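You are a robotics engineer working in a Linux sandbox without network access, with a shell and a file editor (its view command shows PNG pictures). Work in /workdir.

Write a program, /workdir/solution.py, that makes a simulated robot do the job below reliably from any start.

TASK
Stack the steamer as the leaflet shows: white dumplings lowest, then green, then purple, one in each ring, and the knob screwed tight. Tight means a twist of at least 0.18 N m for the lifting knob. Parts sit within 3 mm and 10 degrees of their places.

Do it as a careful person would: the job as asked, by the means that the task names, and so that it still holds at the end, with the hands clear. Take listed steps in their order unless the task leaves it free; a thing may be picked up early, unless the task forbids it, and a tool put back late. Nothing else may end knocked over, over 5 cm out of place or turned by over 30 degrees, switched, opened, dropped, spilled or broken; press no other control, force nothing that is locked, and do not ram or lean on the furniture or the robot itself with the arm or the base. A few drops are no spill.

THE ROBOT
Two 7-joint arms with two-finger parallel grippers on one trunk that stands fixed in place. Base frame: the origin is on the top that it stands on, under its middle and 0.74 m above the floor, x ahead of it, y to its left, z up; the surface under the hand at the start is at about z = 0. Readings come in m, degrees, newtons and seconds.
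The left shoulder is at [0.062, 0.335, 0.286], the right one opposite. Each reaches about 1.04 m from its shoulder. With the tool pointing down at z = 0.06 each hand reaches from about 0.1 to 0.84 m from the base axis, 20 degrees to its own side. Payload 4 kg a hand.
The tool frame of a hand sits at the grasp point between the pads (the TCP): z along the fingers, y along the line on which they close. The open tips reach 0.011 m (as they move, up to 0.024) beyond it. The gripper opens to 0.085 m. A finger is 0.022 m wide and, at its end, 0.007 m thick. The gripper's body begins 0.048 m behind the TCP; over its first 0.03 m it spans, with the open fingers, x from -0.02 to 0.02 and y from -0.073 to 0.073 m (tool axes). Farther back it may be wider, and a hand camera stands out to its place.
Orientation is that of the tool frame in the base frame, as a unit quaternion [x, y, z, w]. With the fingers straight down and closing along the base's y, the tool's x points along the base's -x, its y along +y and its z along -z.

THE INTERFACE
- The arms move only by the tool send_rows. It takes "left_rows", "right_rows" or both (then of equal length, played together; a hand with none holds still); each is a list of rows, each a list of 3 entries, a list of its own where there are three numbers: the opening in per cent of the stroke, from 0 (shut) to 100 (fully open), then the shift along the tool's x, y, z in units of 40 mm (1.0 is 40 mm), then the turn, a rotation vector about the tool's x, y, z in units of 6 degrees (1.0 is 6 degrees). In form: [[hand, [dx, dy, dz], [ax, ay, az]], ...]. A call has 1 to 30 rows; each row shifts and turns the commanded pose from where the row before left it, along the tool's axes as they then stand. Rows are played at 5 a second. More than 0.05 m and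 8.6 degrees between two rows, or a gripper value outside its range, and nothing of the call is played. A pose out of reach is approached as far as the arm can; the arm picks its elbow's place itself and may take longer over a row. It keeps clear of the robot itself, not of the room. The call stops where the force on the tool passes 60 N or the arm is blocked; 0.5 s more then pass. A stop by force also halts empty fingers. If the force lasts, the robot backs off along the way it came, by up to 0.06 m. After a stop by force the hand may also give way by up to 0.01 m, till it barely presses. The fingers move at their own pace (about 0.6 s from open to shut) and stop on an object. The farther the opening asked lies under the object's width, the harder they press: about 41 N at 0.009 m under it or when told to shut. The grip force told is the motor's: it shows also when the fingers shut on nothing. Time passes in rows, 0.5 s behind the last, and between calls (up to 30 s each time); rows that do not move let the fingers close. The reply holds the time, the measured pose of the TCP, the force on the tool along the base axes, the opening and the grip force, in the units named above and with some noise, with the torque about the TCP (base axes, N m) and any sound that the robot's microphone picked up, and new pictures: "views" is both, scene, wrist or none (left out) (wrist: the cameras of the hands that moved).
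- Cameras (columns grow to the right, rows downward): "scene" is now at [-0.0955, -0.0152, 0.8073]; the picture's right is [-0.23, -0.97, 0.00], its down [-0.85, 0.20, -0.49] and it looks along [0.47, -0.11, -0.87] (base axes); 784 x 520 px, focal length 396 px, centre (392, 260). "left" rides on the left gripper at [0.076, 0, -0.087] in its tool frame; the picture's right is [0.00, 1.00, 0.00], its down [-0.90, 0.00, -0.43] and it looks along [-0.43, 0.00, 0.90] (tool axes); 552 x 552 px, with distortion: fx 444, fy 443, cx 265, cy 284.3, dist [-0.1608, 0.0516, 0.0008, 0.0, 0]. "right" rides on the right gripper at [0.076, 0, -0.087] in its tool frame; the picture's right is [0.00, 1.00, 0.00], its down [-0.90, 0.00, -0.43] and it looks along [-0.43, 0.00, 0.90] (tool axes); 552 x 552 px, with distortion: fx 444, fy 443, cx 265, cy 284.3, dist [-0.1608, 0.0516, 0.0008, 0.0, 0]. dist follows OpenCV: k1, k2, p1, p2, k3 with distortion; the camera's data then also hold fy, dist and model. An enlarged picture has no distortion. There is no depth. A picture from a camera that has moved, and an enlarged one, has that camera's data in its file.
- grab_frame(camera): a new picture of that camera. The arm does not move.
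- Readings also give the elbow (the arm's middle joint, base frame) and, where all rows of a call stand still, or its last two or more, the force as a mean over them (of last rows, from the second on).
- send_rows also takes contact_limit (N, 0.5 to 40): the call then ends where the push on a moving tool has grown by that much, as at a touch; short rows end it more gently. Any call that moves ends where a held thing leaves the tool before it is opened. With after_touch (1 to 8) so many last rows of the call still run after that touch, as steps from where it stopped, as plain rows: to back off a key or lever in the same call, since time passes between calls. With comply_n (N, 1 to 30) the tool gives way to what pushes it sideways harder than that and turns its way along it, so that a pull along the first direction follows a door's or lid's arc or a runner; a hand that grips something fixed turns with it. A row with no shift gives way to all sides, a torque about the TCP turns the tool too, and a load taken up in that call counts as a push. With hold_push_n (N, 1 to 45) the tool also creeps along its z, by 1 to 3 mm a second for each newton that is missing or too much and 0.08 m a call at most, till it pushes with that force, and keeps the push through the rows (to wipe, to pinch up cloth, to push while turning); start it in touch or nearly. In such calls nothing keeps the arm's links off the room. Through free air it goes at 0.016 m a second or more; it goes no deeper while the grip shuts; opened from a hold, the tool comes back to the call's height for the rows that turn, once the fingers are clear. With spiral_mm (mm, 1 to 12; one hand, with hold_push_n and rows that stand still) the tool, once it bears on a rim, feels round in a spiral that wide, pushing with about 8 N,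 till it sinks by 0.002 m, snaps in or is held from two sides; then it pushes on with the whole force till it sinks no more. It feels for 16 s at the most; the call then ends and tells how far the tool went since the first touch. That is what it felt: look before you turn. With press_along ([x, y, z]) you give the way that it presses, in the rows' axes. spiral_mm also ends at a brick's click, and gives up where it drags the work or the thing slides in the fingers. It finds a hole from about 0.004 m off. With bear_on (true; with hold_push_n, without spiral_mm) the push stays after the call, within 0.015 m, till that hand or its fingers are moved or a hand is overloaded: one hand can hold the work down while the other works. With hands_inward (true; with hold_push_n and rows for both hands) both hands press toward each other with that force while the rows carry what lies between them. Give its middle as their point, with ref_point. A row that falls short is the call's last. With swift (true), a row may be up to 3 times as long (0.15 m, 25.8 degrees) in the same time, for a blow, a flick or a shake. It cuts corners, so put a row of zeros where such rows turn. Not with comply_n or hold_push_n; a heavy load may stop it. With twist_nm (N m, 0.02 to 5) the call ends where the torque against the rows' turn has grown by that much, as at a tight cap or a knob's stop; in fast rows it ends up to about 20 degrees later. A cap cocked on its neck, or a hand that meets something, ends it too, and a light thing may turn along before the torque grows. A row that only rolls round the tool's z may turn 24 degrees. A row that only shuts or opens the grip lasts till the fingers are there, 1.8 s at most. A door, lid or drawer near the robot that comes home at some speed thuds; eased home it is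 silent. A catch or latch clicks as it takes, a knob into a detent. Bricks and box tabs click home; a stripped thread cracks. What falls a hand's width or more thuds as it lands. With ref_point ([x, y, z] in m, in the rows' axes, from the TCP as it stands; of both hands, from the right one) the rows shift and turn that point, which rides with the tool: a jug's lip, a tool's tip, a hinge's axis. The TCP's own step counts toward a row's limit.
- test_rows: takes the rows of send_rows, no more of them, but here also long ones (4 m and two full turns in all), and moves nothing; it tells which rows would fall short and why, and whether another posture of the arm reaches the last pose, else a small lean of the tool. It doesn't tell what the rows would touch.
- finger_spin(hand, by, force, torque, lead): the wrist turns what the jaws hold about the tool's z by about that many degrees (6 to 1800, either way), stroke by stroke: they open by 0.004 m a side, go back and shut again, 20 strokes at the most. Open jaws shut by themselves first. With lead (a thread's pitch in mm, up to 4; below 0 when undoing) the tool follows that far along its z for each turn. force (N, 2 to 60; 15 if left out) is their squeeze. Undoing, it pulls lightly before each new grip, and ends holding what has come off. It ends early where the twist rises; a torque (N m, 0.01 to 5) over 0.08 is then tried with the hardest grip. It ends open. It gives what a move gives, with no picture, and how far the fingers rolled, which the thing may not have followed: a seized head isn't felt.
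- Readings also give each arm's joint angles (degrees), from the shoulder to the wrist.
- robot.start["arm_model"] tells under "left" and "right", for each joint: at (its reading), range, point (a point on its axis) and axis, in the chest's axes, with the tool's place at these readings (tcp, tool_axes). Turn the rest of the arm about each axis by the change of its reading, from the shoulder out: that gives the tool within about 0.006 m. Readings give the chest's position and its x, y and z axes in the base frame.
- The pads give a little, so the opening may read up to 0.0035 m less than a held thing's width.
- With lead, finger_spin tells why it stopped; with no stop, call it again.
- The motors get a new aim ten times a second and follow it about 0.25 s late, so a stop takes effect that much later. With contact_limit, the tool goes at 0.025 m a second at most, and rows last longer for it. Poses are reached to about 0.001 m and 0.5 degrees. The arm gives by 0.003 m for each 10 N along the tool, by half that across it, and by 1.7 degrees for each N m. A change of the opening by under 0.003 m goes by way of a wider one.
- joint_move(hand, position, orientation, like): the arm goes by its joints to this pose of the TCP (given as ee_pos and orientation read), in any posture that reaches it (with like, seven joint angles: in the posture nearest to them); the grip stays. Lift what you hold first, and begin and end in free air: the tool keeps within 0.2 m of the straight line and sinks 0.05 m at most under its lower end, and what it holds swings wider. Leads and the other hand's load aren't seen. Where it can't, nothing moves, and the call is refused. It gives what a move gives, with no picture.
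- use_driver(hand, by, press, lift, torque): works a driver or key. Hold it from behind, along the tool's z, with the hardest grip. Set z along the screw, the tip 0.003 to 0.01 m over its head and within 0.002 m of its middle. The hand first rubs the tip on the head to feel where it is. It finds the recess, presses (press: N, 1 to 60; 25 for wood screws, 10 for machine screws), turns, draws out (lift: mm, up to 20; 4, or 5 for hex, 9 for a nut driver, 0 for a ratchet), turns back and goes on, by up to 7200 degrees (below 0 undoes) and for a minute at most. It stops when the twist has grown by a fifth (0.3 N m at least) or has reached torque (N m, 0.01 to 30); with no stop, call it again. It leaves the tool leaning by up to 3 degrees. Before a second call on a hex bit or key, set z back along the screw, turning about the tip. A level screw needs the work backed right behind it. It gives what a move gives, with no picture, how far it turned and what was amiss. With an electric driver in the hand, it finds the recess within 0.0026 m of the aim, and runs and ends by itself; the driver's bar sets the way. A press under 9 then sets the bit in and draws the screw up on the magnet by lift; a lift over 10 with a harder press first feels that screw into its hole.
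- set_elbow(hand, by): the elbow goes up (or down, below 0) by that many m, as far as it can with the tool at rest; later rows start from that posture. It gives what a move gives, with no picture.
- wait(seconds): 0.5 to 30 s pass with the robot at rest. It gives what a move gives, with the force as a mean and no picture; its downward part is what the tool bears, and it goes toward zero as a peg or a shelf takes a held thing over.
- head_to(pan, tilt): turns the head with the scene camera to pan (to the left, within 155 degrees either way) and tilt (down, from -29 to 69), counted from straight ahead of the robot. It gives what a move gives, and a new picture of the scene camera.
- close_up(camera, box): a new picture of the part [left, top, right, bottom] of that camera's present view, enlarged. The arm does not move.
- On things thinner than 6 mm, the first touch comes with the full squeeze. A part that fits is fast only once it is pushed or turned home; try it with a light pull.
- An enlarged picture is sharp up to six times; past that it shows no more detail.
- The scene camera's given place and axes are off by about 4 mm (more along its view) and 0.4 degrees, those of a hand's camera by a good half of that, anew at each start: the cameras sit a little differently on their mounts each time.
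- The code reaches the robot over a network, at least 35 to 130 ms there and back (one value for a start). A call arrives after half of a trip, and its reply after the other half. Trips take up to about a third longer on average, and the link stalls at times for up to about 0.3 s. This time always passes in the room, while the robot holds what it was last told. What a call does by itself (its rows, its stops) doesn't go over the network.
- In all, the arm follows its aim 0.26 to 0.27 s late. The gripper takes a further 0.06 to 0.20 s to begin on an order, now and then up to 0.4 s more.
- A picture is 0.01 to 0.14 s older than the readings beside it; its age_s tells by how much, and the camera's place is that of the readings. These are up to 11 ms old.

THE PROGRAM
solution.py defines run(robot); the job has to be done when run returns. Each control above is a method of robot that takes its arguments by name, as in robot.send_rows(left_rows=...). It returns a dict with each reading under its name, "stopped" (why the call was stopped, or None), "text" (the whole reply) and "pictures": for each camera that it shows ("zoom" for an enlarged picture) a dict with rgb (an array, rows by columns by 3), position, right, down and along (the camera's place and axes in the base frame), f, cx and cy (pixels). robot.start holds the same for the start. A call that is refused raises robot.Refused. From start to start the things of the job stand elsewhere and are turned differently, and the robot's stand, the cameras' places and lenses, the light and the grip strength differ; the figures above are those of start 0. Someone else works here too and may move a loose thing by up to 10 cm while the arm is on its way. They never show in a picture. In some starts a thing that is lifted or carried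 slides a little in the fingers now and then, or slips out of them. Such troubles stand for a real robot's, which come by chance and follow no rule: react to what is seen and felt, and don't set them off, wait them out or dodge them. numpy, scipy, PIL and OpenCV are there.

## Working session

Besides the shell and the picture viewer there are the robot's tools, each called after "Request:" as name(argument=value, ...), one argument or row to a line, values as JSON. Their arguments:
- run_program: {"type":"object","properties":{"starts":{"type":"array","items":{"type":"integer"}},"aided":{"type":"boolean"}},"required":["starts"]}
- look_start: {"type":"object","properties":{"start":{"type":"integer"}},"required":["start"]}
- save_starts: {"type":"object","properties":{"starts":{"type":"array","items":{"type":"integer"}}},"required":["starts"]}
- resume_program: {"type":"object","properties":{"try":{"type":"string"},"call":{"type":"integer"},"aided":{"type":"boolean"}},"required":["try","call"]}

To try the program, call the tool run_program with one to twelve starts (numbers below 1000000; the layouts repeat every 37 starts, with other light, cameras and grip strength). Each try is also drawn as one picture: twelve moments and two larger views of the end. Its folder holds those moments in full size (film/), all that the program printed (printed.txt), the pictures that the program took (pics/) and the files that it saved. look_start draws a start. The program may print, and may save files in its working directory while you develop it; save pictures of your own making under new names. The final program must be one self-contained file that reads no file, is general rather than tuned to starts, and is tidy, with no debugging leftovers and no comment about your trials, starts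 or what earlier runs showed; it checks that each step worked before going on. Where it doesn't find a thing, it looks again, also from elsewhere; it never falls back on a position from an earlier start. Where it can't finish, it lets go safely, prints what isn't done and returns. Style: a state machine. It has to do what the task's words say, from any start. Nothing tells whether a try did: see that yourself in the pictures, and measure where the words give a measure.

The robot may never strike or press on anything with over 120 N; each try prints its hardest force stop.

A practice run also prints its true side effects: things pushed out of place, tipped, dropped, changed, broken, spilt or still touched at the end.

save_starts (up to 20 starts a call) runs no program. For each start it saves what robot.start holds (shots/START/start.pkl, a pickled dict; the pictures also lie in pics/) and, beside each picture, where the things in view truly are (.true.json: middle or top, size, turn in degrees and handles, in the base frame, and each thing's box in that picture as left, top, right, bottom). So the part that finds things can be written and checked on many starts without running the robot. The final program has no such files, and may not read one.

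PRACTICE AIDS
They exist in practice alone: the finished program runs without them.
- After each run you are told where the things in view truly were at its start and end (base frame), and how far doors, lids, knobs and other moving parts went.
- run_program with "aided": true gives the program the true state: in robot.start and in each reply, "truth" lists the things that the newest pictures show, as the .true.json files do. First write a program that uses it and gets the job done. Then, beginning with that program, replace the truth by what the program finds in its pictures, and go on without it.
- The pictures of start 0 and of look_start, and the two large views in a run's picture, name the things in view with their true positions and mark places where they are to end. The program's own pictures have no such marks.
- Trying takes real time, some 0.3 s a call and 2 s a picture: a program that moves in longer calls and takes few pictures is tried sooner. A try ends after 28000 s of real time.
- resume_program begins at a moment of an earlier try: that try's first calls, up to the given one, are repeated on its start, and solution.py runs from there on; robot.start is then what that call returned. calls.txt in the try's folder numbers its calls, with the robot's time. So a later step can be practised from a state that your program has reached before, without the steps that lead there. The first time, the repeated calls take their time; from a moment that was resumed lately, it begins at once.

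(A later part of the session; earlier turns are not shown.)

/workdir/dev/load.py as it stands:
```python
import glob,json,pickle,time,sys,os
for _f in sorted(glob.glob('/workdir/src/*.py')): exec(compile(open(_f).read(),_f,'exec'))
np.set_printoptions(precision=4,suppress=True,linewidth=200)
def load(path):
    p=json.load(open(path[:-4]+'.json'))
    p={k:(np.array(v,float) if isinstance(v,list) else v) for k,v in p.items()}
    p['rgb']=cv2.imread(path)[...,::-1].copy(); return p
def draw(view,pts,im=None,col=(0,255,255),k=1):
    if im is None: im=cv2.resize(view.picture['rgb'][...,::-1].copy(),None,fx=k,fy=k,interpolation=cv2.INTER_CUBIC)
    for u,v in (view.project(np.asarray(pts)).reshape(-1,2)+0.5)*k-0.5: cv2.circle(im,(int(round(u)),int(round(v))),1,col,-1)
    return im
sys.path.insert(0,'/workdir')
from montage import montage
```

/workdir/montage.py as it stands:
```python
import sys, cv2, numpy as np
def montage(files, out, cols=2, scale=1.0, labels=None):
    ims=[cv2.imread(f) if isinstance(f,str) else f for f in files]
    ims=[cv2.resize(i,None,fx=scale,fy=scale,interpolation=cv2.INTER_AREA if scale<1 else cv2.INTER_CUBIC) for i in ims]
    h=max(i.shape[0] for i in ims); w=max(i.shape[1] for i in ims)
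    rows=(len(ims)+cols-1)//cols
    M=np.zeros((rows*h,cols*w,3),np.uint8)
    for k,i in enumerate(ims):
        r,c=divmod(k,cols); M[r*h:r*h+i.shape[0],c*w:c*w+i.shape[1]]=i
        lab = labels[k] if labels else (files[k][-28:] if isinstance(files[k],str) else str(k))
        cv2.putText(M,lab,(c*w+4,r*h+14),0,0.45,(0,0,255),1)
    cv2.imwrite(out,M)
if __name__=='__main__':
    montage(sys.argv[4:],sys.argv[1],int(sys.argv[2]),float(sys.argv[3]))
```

```bash
cd /workdir; (OMP_NUM_THREADS=1 timeout 900 python tmp/t5.py 1 2 3 4 5 6 7 8 9 > tmp/o1.txt 2>&1 &) ; OMP_NUM_THREADS=1 timeout 550 python tmp/t5.py 10 11 13 14 15 16 17 18 19; cat tmp/o1.txt
```

```text
10 parkl:2 parkr:3 plR7(2s)i0 whR1(1s)i0 whR1(0s)i0 whR3(0s)i0 whR1(0s)i0 slR5(1s)i0 plR5(0s)i0 grR1(0s)i0 grR1(0s)i0 grR1(0s)i0 grR2(0s)i0 slR5(2s)i0 plR5(0s)i0 puR1(0s)i0 puR1(0s)i0 puR1(0s)i0 puR2(0s)i0 slR5(0s)i0 knR2(0s)i0 total 13s
11 parkl:2 parkr:4 plR7(2s)i0 whR1(0s)i0 whR2(0s)i0 whR2(0s)i0 whR*7(3s) whL4(2s)i0 slL5(1s)i0 plL5(2s)i0 grR3(0s)i0 grR1(0s)i0 grR2(0s)i0 slL6(3s)i0 plR6(2s)i0 puR1(0s)i0 puR1(0s)i0 slR5(0s)i0 knR*8(3s) knL3(0s)i0 total 22s
13 parkl:3 parkr:3 plL7(2s)i0 whL2(0s)i1 whL2(0s)i0 whL3(1s)i0 whL^8(2s)i1 slL6(3s)i0 plL^9(2s)i0 grL2(0s)i1 grL2(1s)i0 grL3(1s)i0 grL5(1s)i1 slL^7(2s)i0 plL4(0s)i0 puL2(0s)i1 puL1(0s)i0 puL3(1s)i0 puL4(1s)i0 slL*12(4s) slL5(0s)i0 knL*9(1s) knL2(0s)i0 total 25s
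14 parkl:2 parkr:4 plR7(2s)i0 whR1(0s)i0 whR1(0s)i0 whR1(0s)i0 whR2(0s)i0 slR5(3s)i0 plR5(2s)i0 grR1(0s)i0 grR1(0s)i0 grL3(1s)i0 grR3(0s)i0 slL6(2s)i0 plR6(2s)i0 puR1(0s)i0 puR2(0s)i0 puR2(0s)i0 puR2(0s)i0 knR2(0s)i0 total 18s
15 parkl:2 parkr:2 plR7(2s)i0 whR1(0s)i0 whR1(0s)i0 whR1(0s)i0 whR2(0s)i0 slR6(4s)i0 plR5(2s)i0 grR1(0s)i0 grR1(0s)i0 grR2(0s)i0 grR2(1s)i0 slR6(3s)i0 plR5(0s)i0 puR1(0s)i0 puR1(0s)i0 puR4(0s)i0 slR5(0s)i0 knR2(0s)i0 total 19s
16 parkl:2 parkr:NONE plR7(2s)i0 whR1(0s)i0 whR1(0s)i0 whR2(0s)i0 whR2(0s)i0 slR5(1s)i0 plR5(0s)i0 grR1(0s)i0 grR1(0s)i0 grR1(0s)i0 grR2(0s)i0 slR*7(2s) slR*7(3s) slR*7(3s) slR*7(3s) slR*7(3s) slR*7(3s) slR*7(3s) slR*7(3s) slR*7(3s) slR*7(3s) slR*7(3s) slR*7(3s) 
  FAIL sleeve [array([0.2  , 0.087, 0.   ]), array([0.21 , 0.002, 0.   ])]
 plR4(0s)i0 puR1(0s)i0 puR2(0s)i0 puR2(0s)i0 puR1(0s)i0 slR*7(2s) slR*7(2s) slR*7(2s) slR*7(2s) slR*7(2s) slR*7(2s) slR*7(2s) slR*7(2s) slR*7(2s) slR*7(2s) slR*7(2s) slR*7(2s) 
  FAIL sleeve [array([0.23 , 0.042, 0.   ])]
 knR2(0s)i0 total 64s
17 parkl:2 parkr:3 plL7(2s)i0 whR3(2s)i0 whR2(2s)i0 whL5(6s)i1 slL5(0s)i0 plL5(1s)i0 grR3(0s)i0 grR1(0s)i0 grR2(1s)i0 grR*7(3s) grL4(2s)i0 slL5(1s)i0 plR6(2s)i0 puR1(0s)i0 puR1(0s)i0 puR2(0s)i0 slR5(0s)i0 knL3(0s)i0 total 25s
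18 parkl:2 parkr:3 plR7(2s)i0 whR3(0s)i0 whR1(0s)i0 whR4(0s)i0 whR2(0s)i0 slR5(0s)i0 plR5(2s)i0 grR1(0s)i0 grR1(0s)i0 grR1(0s)i0 slR5(2s)i0 plR5(2s)i0 puR1(0s)i0 puR1(0s)i0 puR1(0s)i0 puR2(0s)i0 knL3(0s)i0 total 14s
19 parkl:2 parkr:NONE plR7(2s)i0 whL4(1s)i0 whR3(0s)i0 whR2(0s)i0 whR1(0s)i0 slR5(1s)i0 plR5(5s)i1 grR2(0s)i0 grR3(0s)i1 grR2(0s)i0 grR2(0s)i0 slR5(1s)i0 plR5(2s)i0 puR1(0s)i0 puR1(0s)i0 puR2(0s)i0 puR2(0s)i0 slR*7(2s) slR*7(2s) slR*7(2s) slR*7(2s) slR*7(2s) slR*7(2s) slR*7(2s) slR*7(2s) slR*7(2s) slR*7(2s) slR*7(2s) slR*7(2s) 
  FAIL sleeve [array([0.23, 0.04, 0.  ])]
 knR4(1s)i0 total 41s
1 parkl:2 parkr:3 plL7(2s)i0 whR4(0s)i0 whR2(2s)i0 whR10(9s)i0 slR5(1s)i0 plR5(0s)i0 grR1(0s)i0 grR2(0s)i0 grR2(0s)i0 slL6(4s)i0 plR7(2s)i0 puR1(0s)i0 puR1(0s)i0 puR1(0s)i0 puR4(1s)i0 slR5(0s)i0 knR3(0s)i0 total 25s
2 parkl:2 parkr:3 plR7(2s)i0 whL5(4s)i0 whR3(2s)i0 whR6(11s)i1 slR*7(3s) slR5(0s)i0 plR6(2s)i0 grR2(0s)i0 grR2(0s)i1 grR2(0s)i0 grR1(0s)i0 slR5(0s)i0 plR^7(1s)i0 puR1(0s)i0 puR1(0s)i0 puR4(0s)i0 puR2(0s)i0 slR*10(2s) slR5(2s)i0 knR2(1s)i0 total 35s
3 parkl:2 parkr:2 plR7(1s)i0 whR2(0s)i0 whR2(0s)i0 whR2(0s)i0 whR*7(3s) whL3(1s)i0 slL5(0s)i0 plL6(1s)i0 grR3(2s)i0 grR1(2s)i0 grR6(3s)i0 slL6(4s)i0 plL6(2s)i0 puR2(0s)i0 puR2(0s)i0 puR2(0s)i0 slR5(3s)i0 knR2(0s)i0 total 26s
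4 parkl:3 parkr:2 plR7(2s)i0 whR1(1s)i0 whR2(1s)i0 whR2(0s)i0 whR2(0s)i0 slR6(4s)i0 plR5(0s)i0 grL3(0s)i0 grL2(0s)i0 grL3(0s)i0 grR4(0s)i0 slR6(5s)i0 plL8(1s)i0 puL^4(0s)i0 puR2(0s)i0 puR2(0s)i0 puL3(1s)i0 slL6(3s)i0 knL*9(3s) knL2(0s)i0 total 26s
5 parkl:2 parkr:3 plL7(1s)i0 whL5(1s)i0 whR3(0s)i0 whR1(0s)i0 whR1(0s)i0 slL*10(3s) slL6(4s)i0 plR6(1s)i0 grR1(0s)i1 grR3(1s)i1 grR3(0s)i0 grL3(1s)i0 slL*8(3s) slL6(4s)i0 plL5(2s)i0 puL1(0s)i0 puR2(0s)i0 puR2(0s)i0 slR15(7s)i0 knR2(0s)i0 total 32s
6 parkl:3 parkr:3 plL8(2s)i0 whL2(0s)i1 whL1(0s)i0 whL3(1s)i0 whL6(3s)i1 slL^8(2s)i0 plL4(0s)i0 grL^3(0s)i0 grL2(1s)i1 grL3(1s)i0 grL6(5s)i3 slL*8(1s) slL*7(2s) slL*7(2s) slL*7(2s) slL*7(2s) slL*7(2s) slL*7(2s) slL*7(2s) slL*7(2s) slL*7(2s) slL*7(2s) slL*7(2s) 
  FAIL sleeve [array([ 0.17 ,  0.084, -0.   ])]
 plR11(2s)i0 puL3(0s)i0 puL1(0s)i0 puL2(1s)i0 puL4(1s)i2 total 45s
7 parkl:2 parkr:NONE plR7(3s)i0 whR1(0s)i0 whR1(0s)i0 whR1(0s)i0 whR2(0s)i0 slR*6(4s) slR5(3s)i0 plR5(2s)i0 grR2(0s)i0 grR2(0s)i0 grR4(0s)i0 grR2(0s)i0 slR5(1s)i0 plR5(2s)i1 puR1(0s)i0 puR2(0s)i0 puR1(0s)i0 slR*7(2s) slR7(2s)i0 knR3(1s)i0 total 25s
8 parkl:4 parkr:2 plL7(1s)i0 whL1(0s)i0 whL1(1s)i0 whL3(1s)i0 whL5(3s)i1 slL^8(5s)i0 plL4(0s)i0 grL^3(0s)i0 grL2(0s)i0 grL3(1s)i0 grL4(1s)i0 slL5(1s)i0 plL5(2s)i0 puL3(0s)i0 puR5(1s)i0 puR2(0s)i0 puR4(1s)i0 slL7(2s)i0 knR6(1s)i0 total 23s
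```

Request:
run_program(
  starts=[0,12],
  aided=true,
)

```text
start 0: the program ran to its end; ended at 334 s after 185 calls; force stops 0; side effects: none; picture: runs/012_start0/film.png
truly, at the start (base frame, m): steamer stand middle [0.334, -0.107, 0.093], turned 169.0 degrees; steaming plate middle [0.466, 0.262, 0.013], turned -70.0 degrees; white dumpling middle [0.131, -0.131, 0.015], turned 96.0 degrees; white dumpling middle [0.39, -0.513, 0.015], turned -65.0 degrees; white dumpling middle [0.334, -0.258, 0.019], turned -141.0 degrees; white dumpling middle [0.56, -0.396, 0.015], turned 139.0 degrees; spacer sleeve middle [0.474, -0.07, 0.016], turned 18.0 degrees; steaming plate middle [0.466, 0.096, 0.013], turned -35.0 degrees; green dumpling middle [0.177, -0.338, 0.015], turned -18.0 degrees; green dumpling middle [0.525, -0.163, 0.015], turned -148.0 degrees; green dumpling middle [0.388, -0.427, 0.019], turned 103.0 degrees; green dumpling middle [0.446, -0.244, 0.019], turned 26.0 degrees; spacer sleeve middle [0.19, 0.137, 0.016], turned 124.0 degrees; steaming plate middle [0.3, 0.262, 0.013], turned -90.0 degrees; purple dumpling middle [0.269, -0.519, 0.015], turned -163.0 degrees; purple dumpling middle [0.123, -0.198, 0.015], turned 117.0 degrees
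truly, at the end (base frame, m): steamer stand middle [0.334, -0.107, 0.093], turned 169.0 degrees; steaming plate middle [0.466, 0.262, 0.013], turned -70.0 degrees; white dumpling middle [0.131, -0.131, 0.015], turned 96.0 degrees; white dumpling middle [0.38, -0.117, 0.046], turned -168.0 degrees; white dumpling middle [0.343, -0.062, 0.046], turned -107.0 degrees; white dumpling middle [0.56, -0.396, 0.015], turned 139.0 degrees; spacer sleeve middle [0.474, -0.07, 0.016], turned 18.0 degrees; steaming plate middle [0.334, -0.108, 0.037], turned -101.0 degrees; green dumpling middle [0.177, -0.338, 0.015], turned -18.0 degrees; green dumpling middle [0.525, -0.163, 0.015], turned -148.0 degrees; green dumpling middle [0.388, -0.427, 0.019], turned 103.0 degrees; green dumpling middle [0.446, -0.244, 0.019], turned 26.0 degrees; spacer sleeve middle [0.19, 0.137, 0.016], turned 124.0 degrees; steaming plate middle [0.3, 0.262, 0.013], turned -90.0 degrees; purple dumpling middle [0.269, -0.519, 0.015], turned -163.0 degrees; purple dumpling middle [0.123, -0.198, 0.015], turned 117.0 degrees
', [0.131, -0.131, 0.015], 96.0, 0)
[ 311.7] #174 grasp 
    sight 176 False [ 0.1308 -0.1315  0.    ] d [0. 0.] ('white du', [0.131, -0.131, 0.015], 96.0, 0)
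[ 313.4] #176 choose 
[ 313.4] #176 search 
    stand [ 0.3342 -0.1057  0.    ] 79.1 {'plate': 2, 'white ': 1, 'green ': 4, 'purple': 4, 'sleeve': 3, 'knob': 1}
[ 318.5] #178 choose 
    pick right white dumpling [ 0.1312 -0.1301  0.    ] grip [ 75. -25.] cost 1.9   cpu 0.3
[ 318.5] #178 approach 
    sight 181 True [ 0.1309 -0.1317  0.    ] d [-0.2583 -1.5345] ('white du', [0.131, -0.131, 0.015], 96.0, 0)
[ 323.9] #181 grasp 
    sight 183 False [ 0.1309 -0.1317  0.    ] d [0. 0.] ('white du', [0.131, -0.131, 0.015], 96.0, 0)
[ 325.6] #183 choose 
[ 325.6] #183 search 
[ 325.6] #183 give_up 
Stopped: could not find a white dumpling.
[ 325.6] #183 finish 
Not done: white dumpling, white dumpling, sleeve, plate, green dumpling, green dumpling, green dumpling, green dumpling, sleeve, plate, purple dumpling, purple dumpling, purple dumpling, purple dumpling, sleeve, knob.
........................................................................................................................................................................................................................................................................................................................................................................................................................................................................................................................................................................................................................................................................................................................................................................................................................................................................................................................................................................................................................................................................................................................................................................................................................................................................................................................................................................................................................................................
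END stacked 3 clock 333.8 could not find a white dumpling

start 12: the program ran to its end; ended at 198 s after 141 calls; force stops 0; side effects: none; picture: runs/012_start12/film.png
truly, at the start (base frame, m): steamer stand middle [0.344, -0.016, 0.093], turned -85.0 degrees; steaming plate middle [0.466, 0.362, 0.013], turned -70.0 degrees; white dumpling middle [0.178, -0.147, 0.015], turned -92.0 degrees; white dumpling middle [0.411, -0.145, 0.019], turned -120.0 degrees; white dumpling middle [0.522, -0.445, 0.015], turned -126.0 degrees; white dumpling middle [0.612, -0.299, 0.015], turned 94.0 degrees; spacer sleeve middle [0.479, 0.018, 0.016], turned -175.0 degrees; steaming plate middle [0.466, 0.196, 0.013], turned -35.0 degrees; green dumpling middle [0.175, 0.011, 0.015], turned 162.0 degrees; green dumpling middle [0.522, -0.076, 0.015], turned 38.0 degrees; green dumpling middle [0.218, -0.4, 0.015], turned 139.0 degrees; green dumpling middle [0.534, -0.016, 0.015], turned -92.0 degrees; spacer sleeve middle [0.143, -0.055, 0.016], turned -155.0 degrees; steaming plate middle [0.3, 0.362, 0.013], turned -90.0 degrees; purple dumpling middle [0.486, -0.303, 0.019], turned 21.0 degrees; purple dumpling middle [0.326, -0.144, 0.019], turned 29.0 degrees
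truly, at the end (base frame, m): steamer stand middle [0.344, -0.016, 0.093], turned -85.0 degrees; steaming plate middle [0.466, 0.362, 0.013], turned -70.0 degrees; white dumpling middle [0.178, -0.147, 0.015], turned -92.0 degrees; white dumpling middle [0.411, -0.145, 0.019], turned -120.0 degrees; white dumpling middle [0.522, -0.445, 0.015], turned -126.0 degrees; white dumpling middle [0.612, -0.299, 0.015], turned 94.0 degrees; spacer sleeve middle [0.479, 0.018, 0.016], turned -175.0 degrees; steaming plate middle [0.465, 0.197, 0.013], turned -36.0 degrees; green dumpling middle [0.175, 0.011, 0.015], turned 162.0 degrees; green dumpling middle [0.522, -0.076, 0.015], turned 38.0 degrees; green dumpling middle [0.218, -0.4, 0.015], turned 139.0 degrees; green dumpling middle [0.534, -0.016, 0.015], turned -92.0 degrees; spacer sleeve middle [0.143, -0.055, 0.016], turned -155.0 degrees; steaming plate middle [0.344, -0.016, 0.037], turned -86.0 degrees; purple dumpling middle [0.486, -0.303, 0.019], turned 21.0 degrees; purple dumpling middle [0.326, -0.144, 0.019], turned 29.0 degrees
een ': 4, 'purple': 4, 'sleeve': 3, 'knob': 1}
[ 181.5] #131 choose 
    pick right white dumpling [ 0.4123 -0.1434  0.004 ] grip [  0. -16.] cost 1.1   cpu 0.3
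[ 181.5] #131 approach 
    sight 134 True [ 0.4111 -0.1448  0.004 ] d [-1.1816 -1.3428] ('white du', [0.411, -0.145, 0.019], -120.0, 0)
[ 188.0] #134 grasp 
    sight 136 False [ 0.4111 -0.1448  0.004 ] d [0. 0.] ('white du', [0.411, -0.145, 0.019], -120.0, 0)
[ 189.6] #136 choose 
    pick right white dumpling [ 0.1793 -0.1456  0.    ] grip [ 30. -25.] cost 1.5   cpu 0.3
[ 189.6] #136 approach 
    sight 139 False [ 0.1793 -0.1456  0.    ] d [0. 0.] ('white du', [0.178, -0.147, 0.015], -92.0, 0)
[ 192.3] #139 choose 
[ 192.3] #139 give_up 
Stopped: could not put on the next white dumpling.
[ 192.3] #139 finish 
Not done: white dumpling, white dumpling, white dumpling, white dumpling, sleeve, plate, green dumpling, green dumpling, green dumpling, green dumpling, sleeve, plate, purple dumpling, purple dumpling, purple dumpling, purple dumpling, sleeve, knob.
........................................................................................................................................................................................................................................................................................................................................................................................................................................................................................................................................................................................................................................................................................................................................................................................................................................................................................................................................................................................................................................................................................................................................................................................................................................................................................................................................................................................................................................................
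END stacked 1 clock 198.2 could not put on the next white dumpling
```

```bash
cd /workdir; cut -c1-210 runs/012_start0/printed.txt | head -120; python montage.py tmp/m1.png 3 0.8 runs/012_start0/pics/{181_right,183_right}.png runs/012_start12/pics/{134_right,136_right,139_right}.png
```

```text
[   0.0] #0 look_round 
[  16.9] #7 find_stand 
    stand [ 0.329  -0.1014  0.    ] 0.0 {'plate': 3, 'white ': 0, 'green ': 0, 'purple': 0, 'sleeve': 0, 'knob': 0}
[  20.7] #15 calibrate 
    mounts [-0.0015 -0.0009 -0.0006 -0.0027  0.0008  0.008 ] [0. 0. 0. 0. 0. 0.]
[  35.7] #21 measure_rod 
    stand [ 0.3338 -0.106   0.    ] 78.4 [('steamer ', [0.334, -0.107, 0.093], 169.0, 0)]
[  43.7] #26 take_stock 
    stand [ 0.3338 -0.106   0.    ] 78.4 {'plate': 3, 'white ': 4, 'green ': 4, 'purple': 4, 'sleeve': 3, 'knob': 1}
    mount [ 0.0028 -0.0059 -0.0023 -0.0051  0.0014 -0.0029] room 0.796 0.636 -0.69 [ 0.6557 -0.1069  0.1369] 2
[  43.7] #26 choose 
    pick left plate [0.4653 0.0972 0.004 ] grip [-92.2676  50.    ] cost 8.6 rest  cpu 1.5
[  43.7] #26 approach 
    sight 31 True [0.466  0.0962 0.004 ] d [ 0.6865 -1.0776] ('steaming', [0.466, 0.096, 0.013], -35.0, 0)
[  64.0] #31 grasp 
    sight 33 True [0.4659 0.0966 0.004 ] d [-0.0718  0.4497] ('steaming', [0.466, 0.096, 0.013], -35.0, 0)
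   c 36 send_rows left [0.4663, 0.1046, 0.0318] F [-0.1, 0.2, -0.2] M [-0.02, 0.03, 0.0] op 0.0308 0.1  {"left joints allow a turn about the tool's z of": [140.0, -340.0]} 
[  71.0] #37 carry 
[  76.5] #40 thread_on 
    held 41 True [0.8184 1.3916 0.8356] tilt 0.1 turn -0.1
   c 43 send_rows left [0.3424, -0.1036, 0.2152] F [-0.5, 0.5, -1.2] M [-0.01, 0.02, 0.0] op 0.022 41.2  {"left joints allow a turn about the tool's z of": [110.0, -320.0]} 
   c 44 send_rows left [0.3423, -0.1042, 0.2088] F [-0.5, -1.0, -1.7] M [0.02, 0.01, -0.01] op 0.022 40.4  {"left joints allow a turn about the tool's z of": [100.0, -320.0]} 
    felt None off [-0.4383 -0.2266]
   c 46 send_rows left [0.3417, -0.1044, 0.063] F [0.0, 0.5, -1.6] M [-0.01, -0.03, 0.01] op 0.022 40.4  {"left joints allow a turn about the tool's z of": [90.0, -330.0]} 
   c 47 send_rows left [0.3427, -0.1039, 0.0607] F [-0.4, -0.2, -1.1] M [0.02, 0.0, -0.04] op 0.022 41.7  {"left joints allow a turn about the tool's z of": [90.0, -330.0]} 
   c 48 send_rows left [0.3427, -0.1043, 0.0557] F [-0.6, -0.4, 0.7] M [-0.01, -0.01, 0.0] op 0.022 40.5 row's line, as far along as the tool got {"left joints allow a turn about the tool's z of": [90.0, -330.0
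    felt 0.0 off [-0.0383 -0.3266]
[  94.8] #50 inspect 
    stacked 1 stand [ 0.3344 -0.1058  0.    ] 78.4 offs [] loose on it []
[  96.6] #52 choose 
[  96.6] #52 calibrate 
    mounts [-0.0015 -0.0009 -0.0006 -0.0027  0.0008  0.008 ] [ 0.0002 -0.0018 -0.0005  0.0082 -0.     -0.008 ]
[ 121.5] #60 choose 
    pick right white dumpling [ 0.337  -0.2561  0.004 ] grip [-300.  -25.] cost 2.4   cpu 0.3
[ 121.5] #60 approach 
    sight 63 True [ 0.3333 -0.2592  0.004 ] d [-3.6469 -3.0834] ('white du', [0.334, -0.258, 0.019], -141.0, 0)
[ 128.7] #63 grasp 
    sight 65 False [ 0.3333 -0.2592  0.004 ] d [0. 0.] ('white du', [0.334, -0.258, 0.019], -141.0, 0)
[ 130.4] #65 choose 
    pick right white dumpling [ 0.1334 -0.1288  0.    ] grip [ 45. -25.] cost 3.8 rest  cpu 0.8
[ 130.4] #65 approach 
    sight 70 True [ 0.1308 -0.1308  0.    ] d [-2.5755 -2.0254] ('white du', [0.131, -0.131, 0.015], 96.0, 0)
[ 152.0] #70 grasp 
    sight 72 False [ 0.1308 -0.1308  0.    ] d [0. 0.] ('white du', [0.131, -0.131, 0.015], 96.0, 0)
[ 153.6] #72 choose 
    pick right white dumpling [ 0.5631 -0.3931  0.    ] grip [180. -16.] cost 1.7   cpu 0.3
[ 153.6] #72 approach 
    sight 75 True [ 0.5605 -0.396   0.    ] d [-2.5741 -2.9694] ('white du', [0.56, -0.396, 0.015], 139.0, 0)
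[ 160.8] #75 grasp 
    sight 77 False [ 0.5605 -0.396   0.    ] d [0. 0.] ('white du', [0.56, -0.396, 0.015], 139.0, 0)
[ 162.9] #77 choose 
    pick right white dumpling [ 0.3928 -0.5117  0.    ] grip [-270.  -16.] cost 1.8   cpu 0.3
[ 162.9] #77 approach 
    sight 80 True [ 0.3898 -0.5149  0.    ] d [-2.9786 -3.1873] ('white du', [0.39, -0.513, 0.015], -65.0, 0)
[ 169.1] #80 grasp 
    sight 82 True [ 0.3903 -0.5144  0.    ] d [0.5279 0.4878] ('white du', [0.39, -0.513, 0.015], -65.0, 0)
   c 86 send_rows right [0.3905, -0.5103, 0.0304] F [0.5, 0.1, -0.6] M [0.03, 0.04, -0.01] op 0.0546 0.1  {"right joints allow a turn about the tool's z of": [350.0, -140.0]} 
[ 177.0] #87 carry 
[ 184.5] #90 set_in_ring 
   c 93 send_rows right [0.3822, -0.1173, 0.0659] F [-0.2, 0.9, -0.3] M [0.0, -0.02, 0.01] op 0.0393 16.1  {"right joints allow a turn about the tool's z of": [200.0, -280.0]} 
   c 94 send_rows right [0.3829, -0.118, 0.0603] F [-0.3, 0.8, 0.2] M [0.01, 0.01, -0.05] op 0.0393 16.1 row's line, as far along as the tool got {"right joints allow a turn about the tool's z of": [200.0, -280
    felt -0.0 off [ 0.4017 -0.2697]
[ 192.1] #96 inspect 
    stacked 2 stand [ 0.3338 -0.1056  0.    ] 78.3 offs [0.5] loose on it []
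[ 195.8] #98 choose 
[ 195.8] #98 search 
    stand [ 0.3338 -0.1056  0.    ] 78.3 {'plate': 2, 'white ': 2, 'green ': 4, 'purple': 4, 'sleeve': 3, 'knob': 1}
[ 199.5] #102 choose 
    pick right white dumpling [ 0.3377 -0.2565  0.004 ] grip [ 60. -16.] cost 1.8   cpu 0.3
[ 199.5] #102 approach 
    sight 105 True [ 0.3337 -0.2588  0.004 ] d [-3.9859 -2.3569] ('white du', [0.334, -0.258, 0.019], -141.0, 0)
[ 206.5] #105 grasp 
    sight 107 True [ 0.3342 -0.2589  0.004 ] d [ 0.5163 -0.0129] ('white du', [0.334, -0.258, 0.019], -141.0, 0)
   c 109 send_rows right [0.3358, -0.2552, 0.0343] F [1.1, 0.3, -0.1] M [0.01, 0.0, -0.02] op 0.0541 0.0  {"right joints allow a turn about the tool's z of": [290.0, -210.0]} 
[ 212.6] #110 carry 
[ 219.4] #113 set_in_ring 
   c 116 send_rows right [0.287, -0.0969, 0.0663] F [0.3, -0.4, -0.2] M [-0.01, 0.0, -0.02] op 0.0387 14.5  {"right joints allow a turn about the tool's z of": [300.0, -170.0]} 
   c 117 send_rows right [0.2877, -0.0964, 0.061] F [0.2, -0.4, 0.7] M [0.01, 0.0, -0.01] op 0.0387 14.8 row's line, as far along as the tool got {"right joints allow a turn about the tool's z of": [300.0, -170
    felt 0.5 off [0.2506 0.2379]
[ 226.9] #119 inspect 
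    stacked 2 stand [ 0.3339 -0.1054  0.    ] 78.3 offs [0.8] loose on it [('white dumpling', 3.9)]
[ 230.6] #121 choose 
    pick right white dumpling [ 0.2857 -0.0971  0.03  ] grip [120. -16.] cost 1.1   cpu 0.2
[ 230.6] #121 approach 
    sight 124 True [ 0.2904 -0.0983  0.03  ] d [ 4.6483 -1.1291] ('white du', [0.29, -0.098, 0.046], -64.0, 0)
[ 234.6] #124 grasp 
    sight 126 True [ 0.2916 -0.1008  0.03  ] d [ 1.2422 -2.517 ] ('white du', [0.29, -0.098, 0.046], -64.0, 0)
   c 128 send_rows right [0.2905, -0.0986, 0.0603] F [-0.3, -0.9, -0.6] M [-0.01, 0.02, -0.03] op 0.0545 0.1  {"right joints allow a turn about the tool's z of": [290.0, -180.0]} 
[ 240.9] #129 carry 
[ 246.8] #132 set_in_ring 
   c 137 send_rows right [0.343, -0.0624, 0.0653] F [0.8, 0.2, 0.1] M [-0.03, 0.02, 0.01] op 0.0391 15.7  {"right joints allow a turn about the tool's z of": [270.0, -210.0]} 
   c 138 send_rows right [0.3434, -0.0621, 0.0599] F [0.4, 0.3, 0.2] M [-0.03, 0.02, 0.01] op 0.0391 15.8 row's line, as far along as the tool got {"right joints allow a turn about the tool's z of": [270.0, -21
    felt -0.7 off [0.0916 0.1517]
[ 256.4] #140 inspect 
    stacked 3 stand [ 0.3342 -0.1057  0.    ] 79.1 offs [1.4, 0.5] loose on it []
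[ 260.3] #142 choose 
    pick right white dumpling [ 0.1327 -0.1291  0.    ] grip [ 75. -25.] cost 1.6   cpu 0.3
[ 260.3] #142 approach 
    sight 145 True [ 0.1307 -0.1315  0.    ] d [-1.9613 -2.3558] ('white du', [0.131, -0.131, 0.015], 96.0, 0)
[ 265.1] #145 grasp 
    sight 147 False [ 0.1307 -0.1315  0.    ] d [0. 0.] ('white du', [0.131, -0.131, 0.015], 96.0, 0)
[ 266.9] #147 choose 
[ 266.9] #147 search 
    stand [ 0.3342 -0.1057  0.    ] 79.1 {'plate': 2, 'white ': 1, 'green ': 4, 'purple': 4, 'sleeve': 3, 'knob': 1}
[ 277.1] #153 choose 
    pick right white dumpling [ 0.1308 -0.1303  0.    ] grip [ 75. -25.] cost 1.8   cpu 0.3
[ 277.1] #153 approach 
    sight 156 True [ 0.131  -0.1316  0.    ] d [ 0.2066 -1.3574] ('white du', [0.131, -0.131, 0.015], 96.0, 0)
[ 282.7] #156 grasp 
    sight 158 False [ 0.131  -0.1316  0.    ] d [0. 0.] ('white du', [0.131, -0.131, 0.015], 96.0, 0)
[ 284.4] #158 choose 
[ 284.4] #158 search 
    stand [ 0.3342 -0.1057  0.    ] 79.1 {'plate': 2, 'white ': 1, 'green ': 4, 'purple': 4, 'sleeve': 3, 'knob': 1}
[ 289.5] #160 choose 
    pick right white dumpling [ 0.131  -0.1302  0.    ] grip [ 75. -25.] cost 1.9   cpu 0.2
[ 289.5] #160 approach 
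    sight 163 True [ 0.1308 -0.1315  0.    ] d [-0.1881 -1.3442] ('white du', [0.131, -0.131, 0.015], 96.0, 0)
[ 294.8] #163 grasp 
    sight 165 False [ 0.1308 -0.1315  0.    ] d [0. 0.] ('white du', [0.131, -0.131, 0.015], 96.0, 0)
[ 296.4] #165 choose [ WARN:0@0.008] global loadsave.cpp:275 findDecoder imread_('runs/012_start0/pics/181_right.png'): can't open/read file: check file path/integrity
[ WARN:0@0.016] global loadsave.cpp:275 findDecoder imread_('runs/012_start12/pics/134_right.png'): can't open/read file: check file path/integrity
[ WARN:0@0.023] global loadsave.cpp:275 findDecoder imread_('runs/012_start12/pics/139_right.png'): can't open/read file: check file path/integrity
Traceback (most recent call last):
  File "/workdir/montage.py", line 14, in <module>
    montage(sys.argv[4:],sys.argv[1],int(sys.argv[2]),float(sys.argv[3]))
    ~~~~~~~^^^^^^^^^^^^^^^^^^^^^^^^^^^^^^^^^^^^^^^^^^^^^^^^^^^^^^^^^^^^^^
  File "/workdir/montage.py", line 4, in montage
    ims=[cv2.resize(i,None,fx=scale,fy=scale,interpolation=cv2.INTER_AREA if scale<1 else cv2.INTER_CUBIC) for i in ims]
         ~~~~~~~~~~^^^^^^^^^^^^^^^^^^^^^^^^^^^^^^^^^^^^^^^^^^^^^^^^^^^^^^^^^^^^^^^^^^^^^^^^^^^^^^^^^^^^^^^
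cv2.error: OpenCV(4.12.0) /io/opencv/modules/imgproc/src/resize.cpp:4208: error: (-215:Assertion failed) !ssize.empty() in function 'resize'
```

View /workdir/tmp/m1.png

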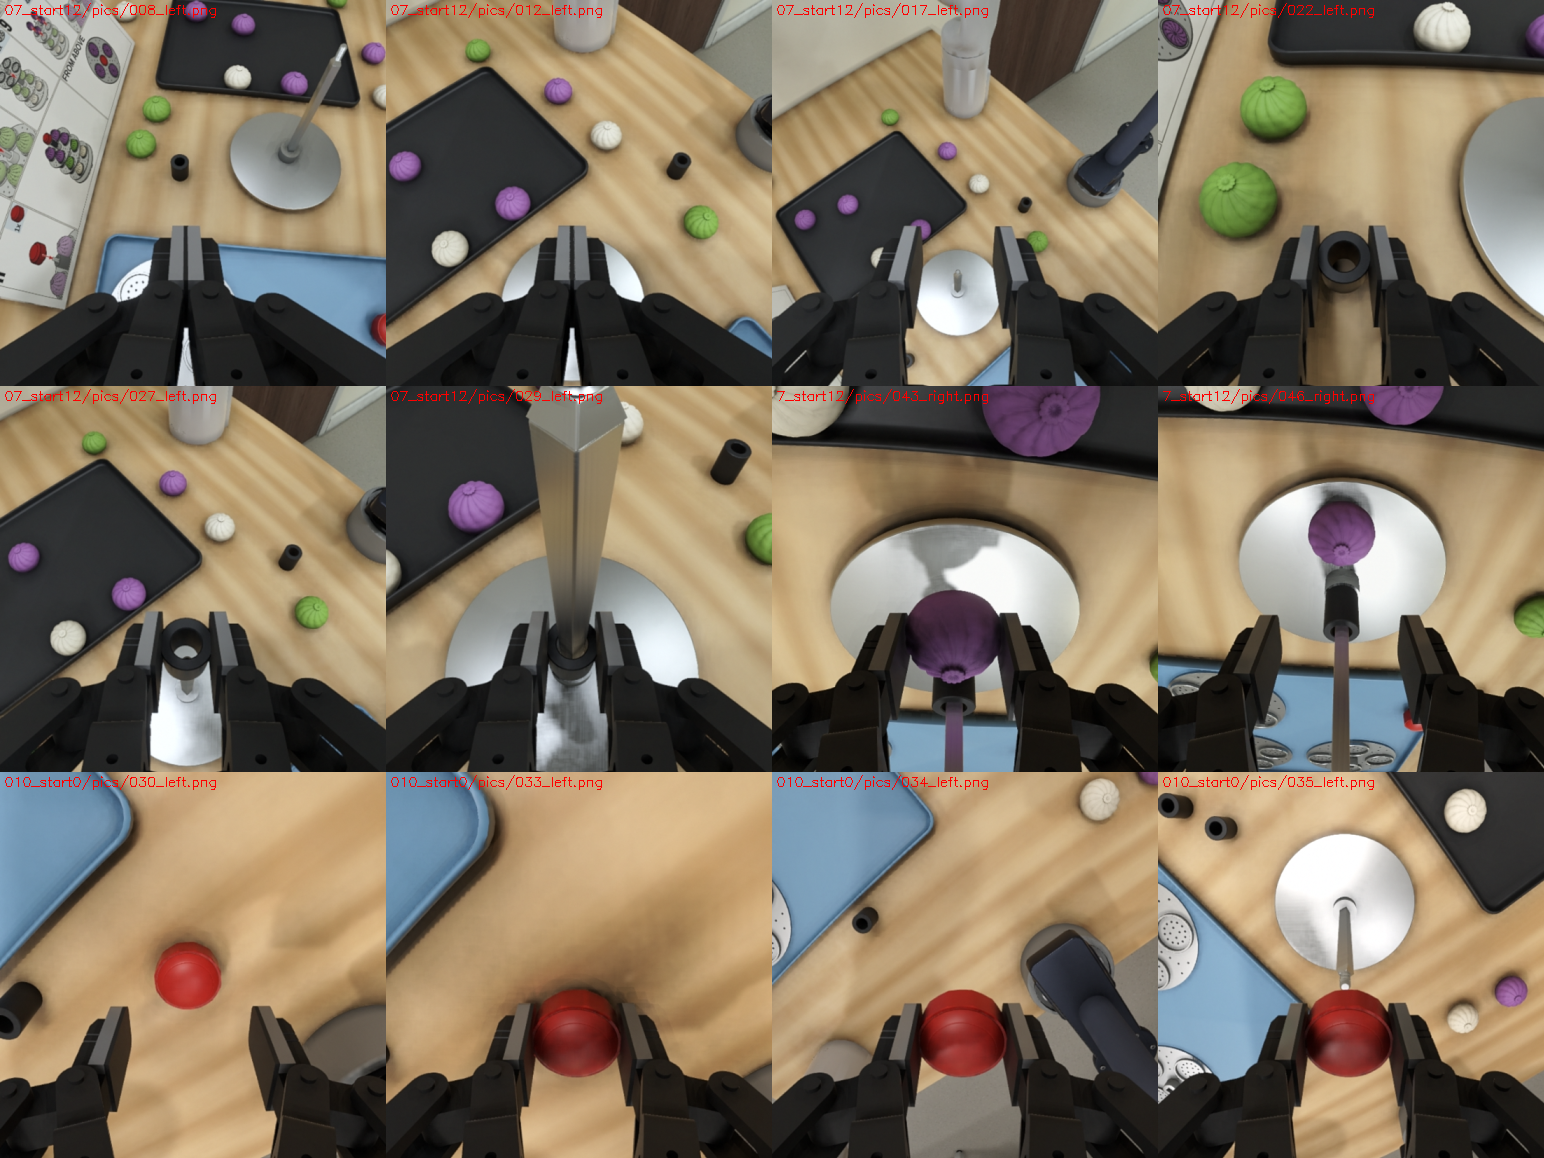

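```bash
cd /workdir; ls runs/012_start0/pics/*.png | xargs -n1 basename | tr '\n' ' '; echo; ls runs/012_start12/pics/*.png | xargs -n1 basename | tr '\n' ' '; echo; head -70 runs/012_start0/calls.txt | cut -c1-120 | tail -25; ls runs/012_start0 | head -30 | tr '\n' ' '; cat runs/012_start0/pics/*_right.json | tail -c 900
```

```text
000_left.png 000_right.png 000_scene.png 001_scene.png 002_scene.png 008_left.png 009_right.png 010_scene.png 011_zoom.png 012_scene.png 013_zoom.png 014_zoom.png 015_zoom.png 016_zoom.png 017_zoom.png 019_left.png 022_left.png 024_left.png 027_left.png 029_left.png 030_zoom.png 037_left.png 040_left.png 050_left.png 064_left.png 070_right.png 073_right.png 075_right.png 079_right.png 082_right.png 088_right.png 090_right.png 094_right.png 096_right.png 099_right.png 102_right.png 112_right.png 120_right.png 121_scene.png 122_zoom.png 123_scene.png 124_zoom.png 127_right.png 129_right.png 137_right.png 145_right.png 148_right.png 151_right.png 158_right.png 168_right.png 172_right.png 174_right.png 175_scene.png 176_zoom.png 177_scene.png 178_zoom.png 180_right.png 183_right.png 185_right.png 188_right.png 191_right.png 193_right.png 194_scene.png 195_zoom.png 196_scene.png 197_zoom.png 199_right.png 202_right.png 204_right.png 207_right.png 210_right.png 212_right.png 
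000_left.png 000_right.png 000_scene.png 001_scene.png 002_scene.png 009_left.png 010_right.png 011_scene.png 012_zoom.png 013_scene.png 014_zoom.png 015_zoom.png 016_zoom.png 017_zoom.png 018_zoom.png 020_left.png 023_left.png 025_left.png 028_left.png 030_left.png 031_zoom.png 035_left.png 038_left.png 050_left.png 052_left.png 054_left.png 055_zoom.png 059_left.png 061_left.png 070_left.png 084_left.png 088_right.png 091_right.png 093_right.png 097_right.png 099_right.png 103_right.png 105_right.png 108_right.png 112_right.png 114_right.png 115_scene.png 116_zoom.png 117_scene.png 118_zoom.png 121_right.png 124_right.png 127_right.png 129_right.png 133_right.png 136_right.png 138_right.png 140_right.png 144_right.png 147_right.png 149_right.png 150_scene.png 151_zoom.png 152_scene.png 153_zoom.png 156_right.png 158_right.png 162_right.png 
46 88.9 s send_rows
47 89.8 s send_rows
48 92.1 s send_rows
49 93.4 s send_rows
50 94.8 s send_rows
51 96.6 s send_rows
52 96.7 s grab_frame
53 103.2 s send_rows
54 105.1 s joint_move
55 108.9 s send_rows
56 109.0 s grab_frame
57 116.2 s send_rows
58 116.4 s grab_frame
59 121.5 s send_rows
60 121.6 s grab_frame
61 122.4 s test_rows
62 128.7 s send_rows
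63 128.8 s grab_frame
64 130.4 s send_rows
65 130.5 s grab_frame
66 136.7 s send_rows
67 148.6 s joint_move
68 148.7 s test_rows
69 152.0 s send_rows
70 152.1 s grab_frame
calls.txt film film.png pics printed.txt solution.py state_0026.pkl state_0037.pkl state_0050.pkl state_0052.pkl state_0060.pkl state_0065.pkl state_0072.pkl state_0077.pkl state_0087.pkl state_0096.pkl state_0098.pkl state_0102.pkl state_0110.pkl state_0119.pkl state_0121.pkl state_0129.pkl state_0140.pkl state_0142.pkl state_0147.pkl state_0153.pkl state_0158.pkl state_0160.pkl state_0165.pkl state_0171.pkl 443.0, "dist": [-0.1608, 0.0516, 0.0008, 0.0, 0], "model": "radial", "age_s": 0.045}{"position": [0.141, -0.1302, 0.3936], "right": [0.4991, 0.8665, 0.0057], "down": [0.8665, -0.4991, -0.0], "along": [0.0028, 0.005, -1.0], "f": 444.0, "cx": 265.0, "cy": 284.3, "fy": 443.0, "dist": [-0.1608, 0.0516, 0.0008, 0.0, 0], "model": "radial", "age_s": 0.027}{"position": [0.1649, -0.0043, 0.1667], "right": [0.9656, -0.26, 0.0017], "down": [-0.1662, -0.612, 0.7732], "along": [-0.2, -0.7469, -0.6342], "f": 444.0, "cx": 265.0, "cy": 284.3, "fy": 443.0, "dist": [-0.1608, 0.0516, 0.0008, 0.0, 0], "model": "radial", "age_s": 0.036}{"position": [0.1596, -0.0255, 0.1078], "right": [0.9656, -0.2598, 0.0015], "down": [-0.166, -0.6125, 0.7728], "along": [-0.1999, -0.7465, -0.6346], "f": 444.0, "cx": 265.0, "cy": 284.3, "fy": 443.0, "dist": [-0.1608, 0.0516, 0.0008, 0.0, 0], "model": "radial", "age_s": 0.037}
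```

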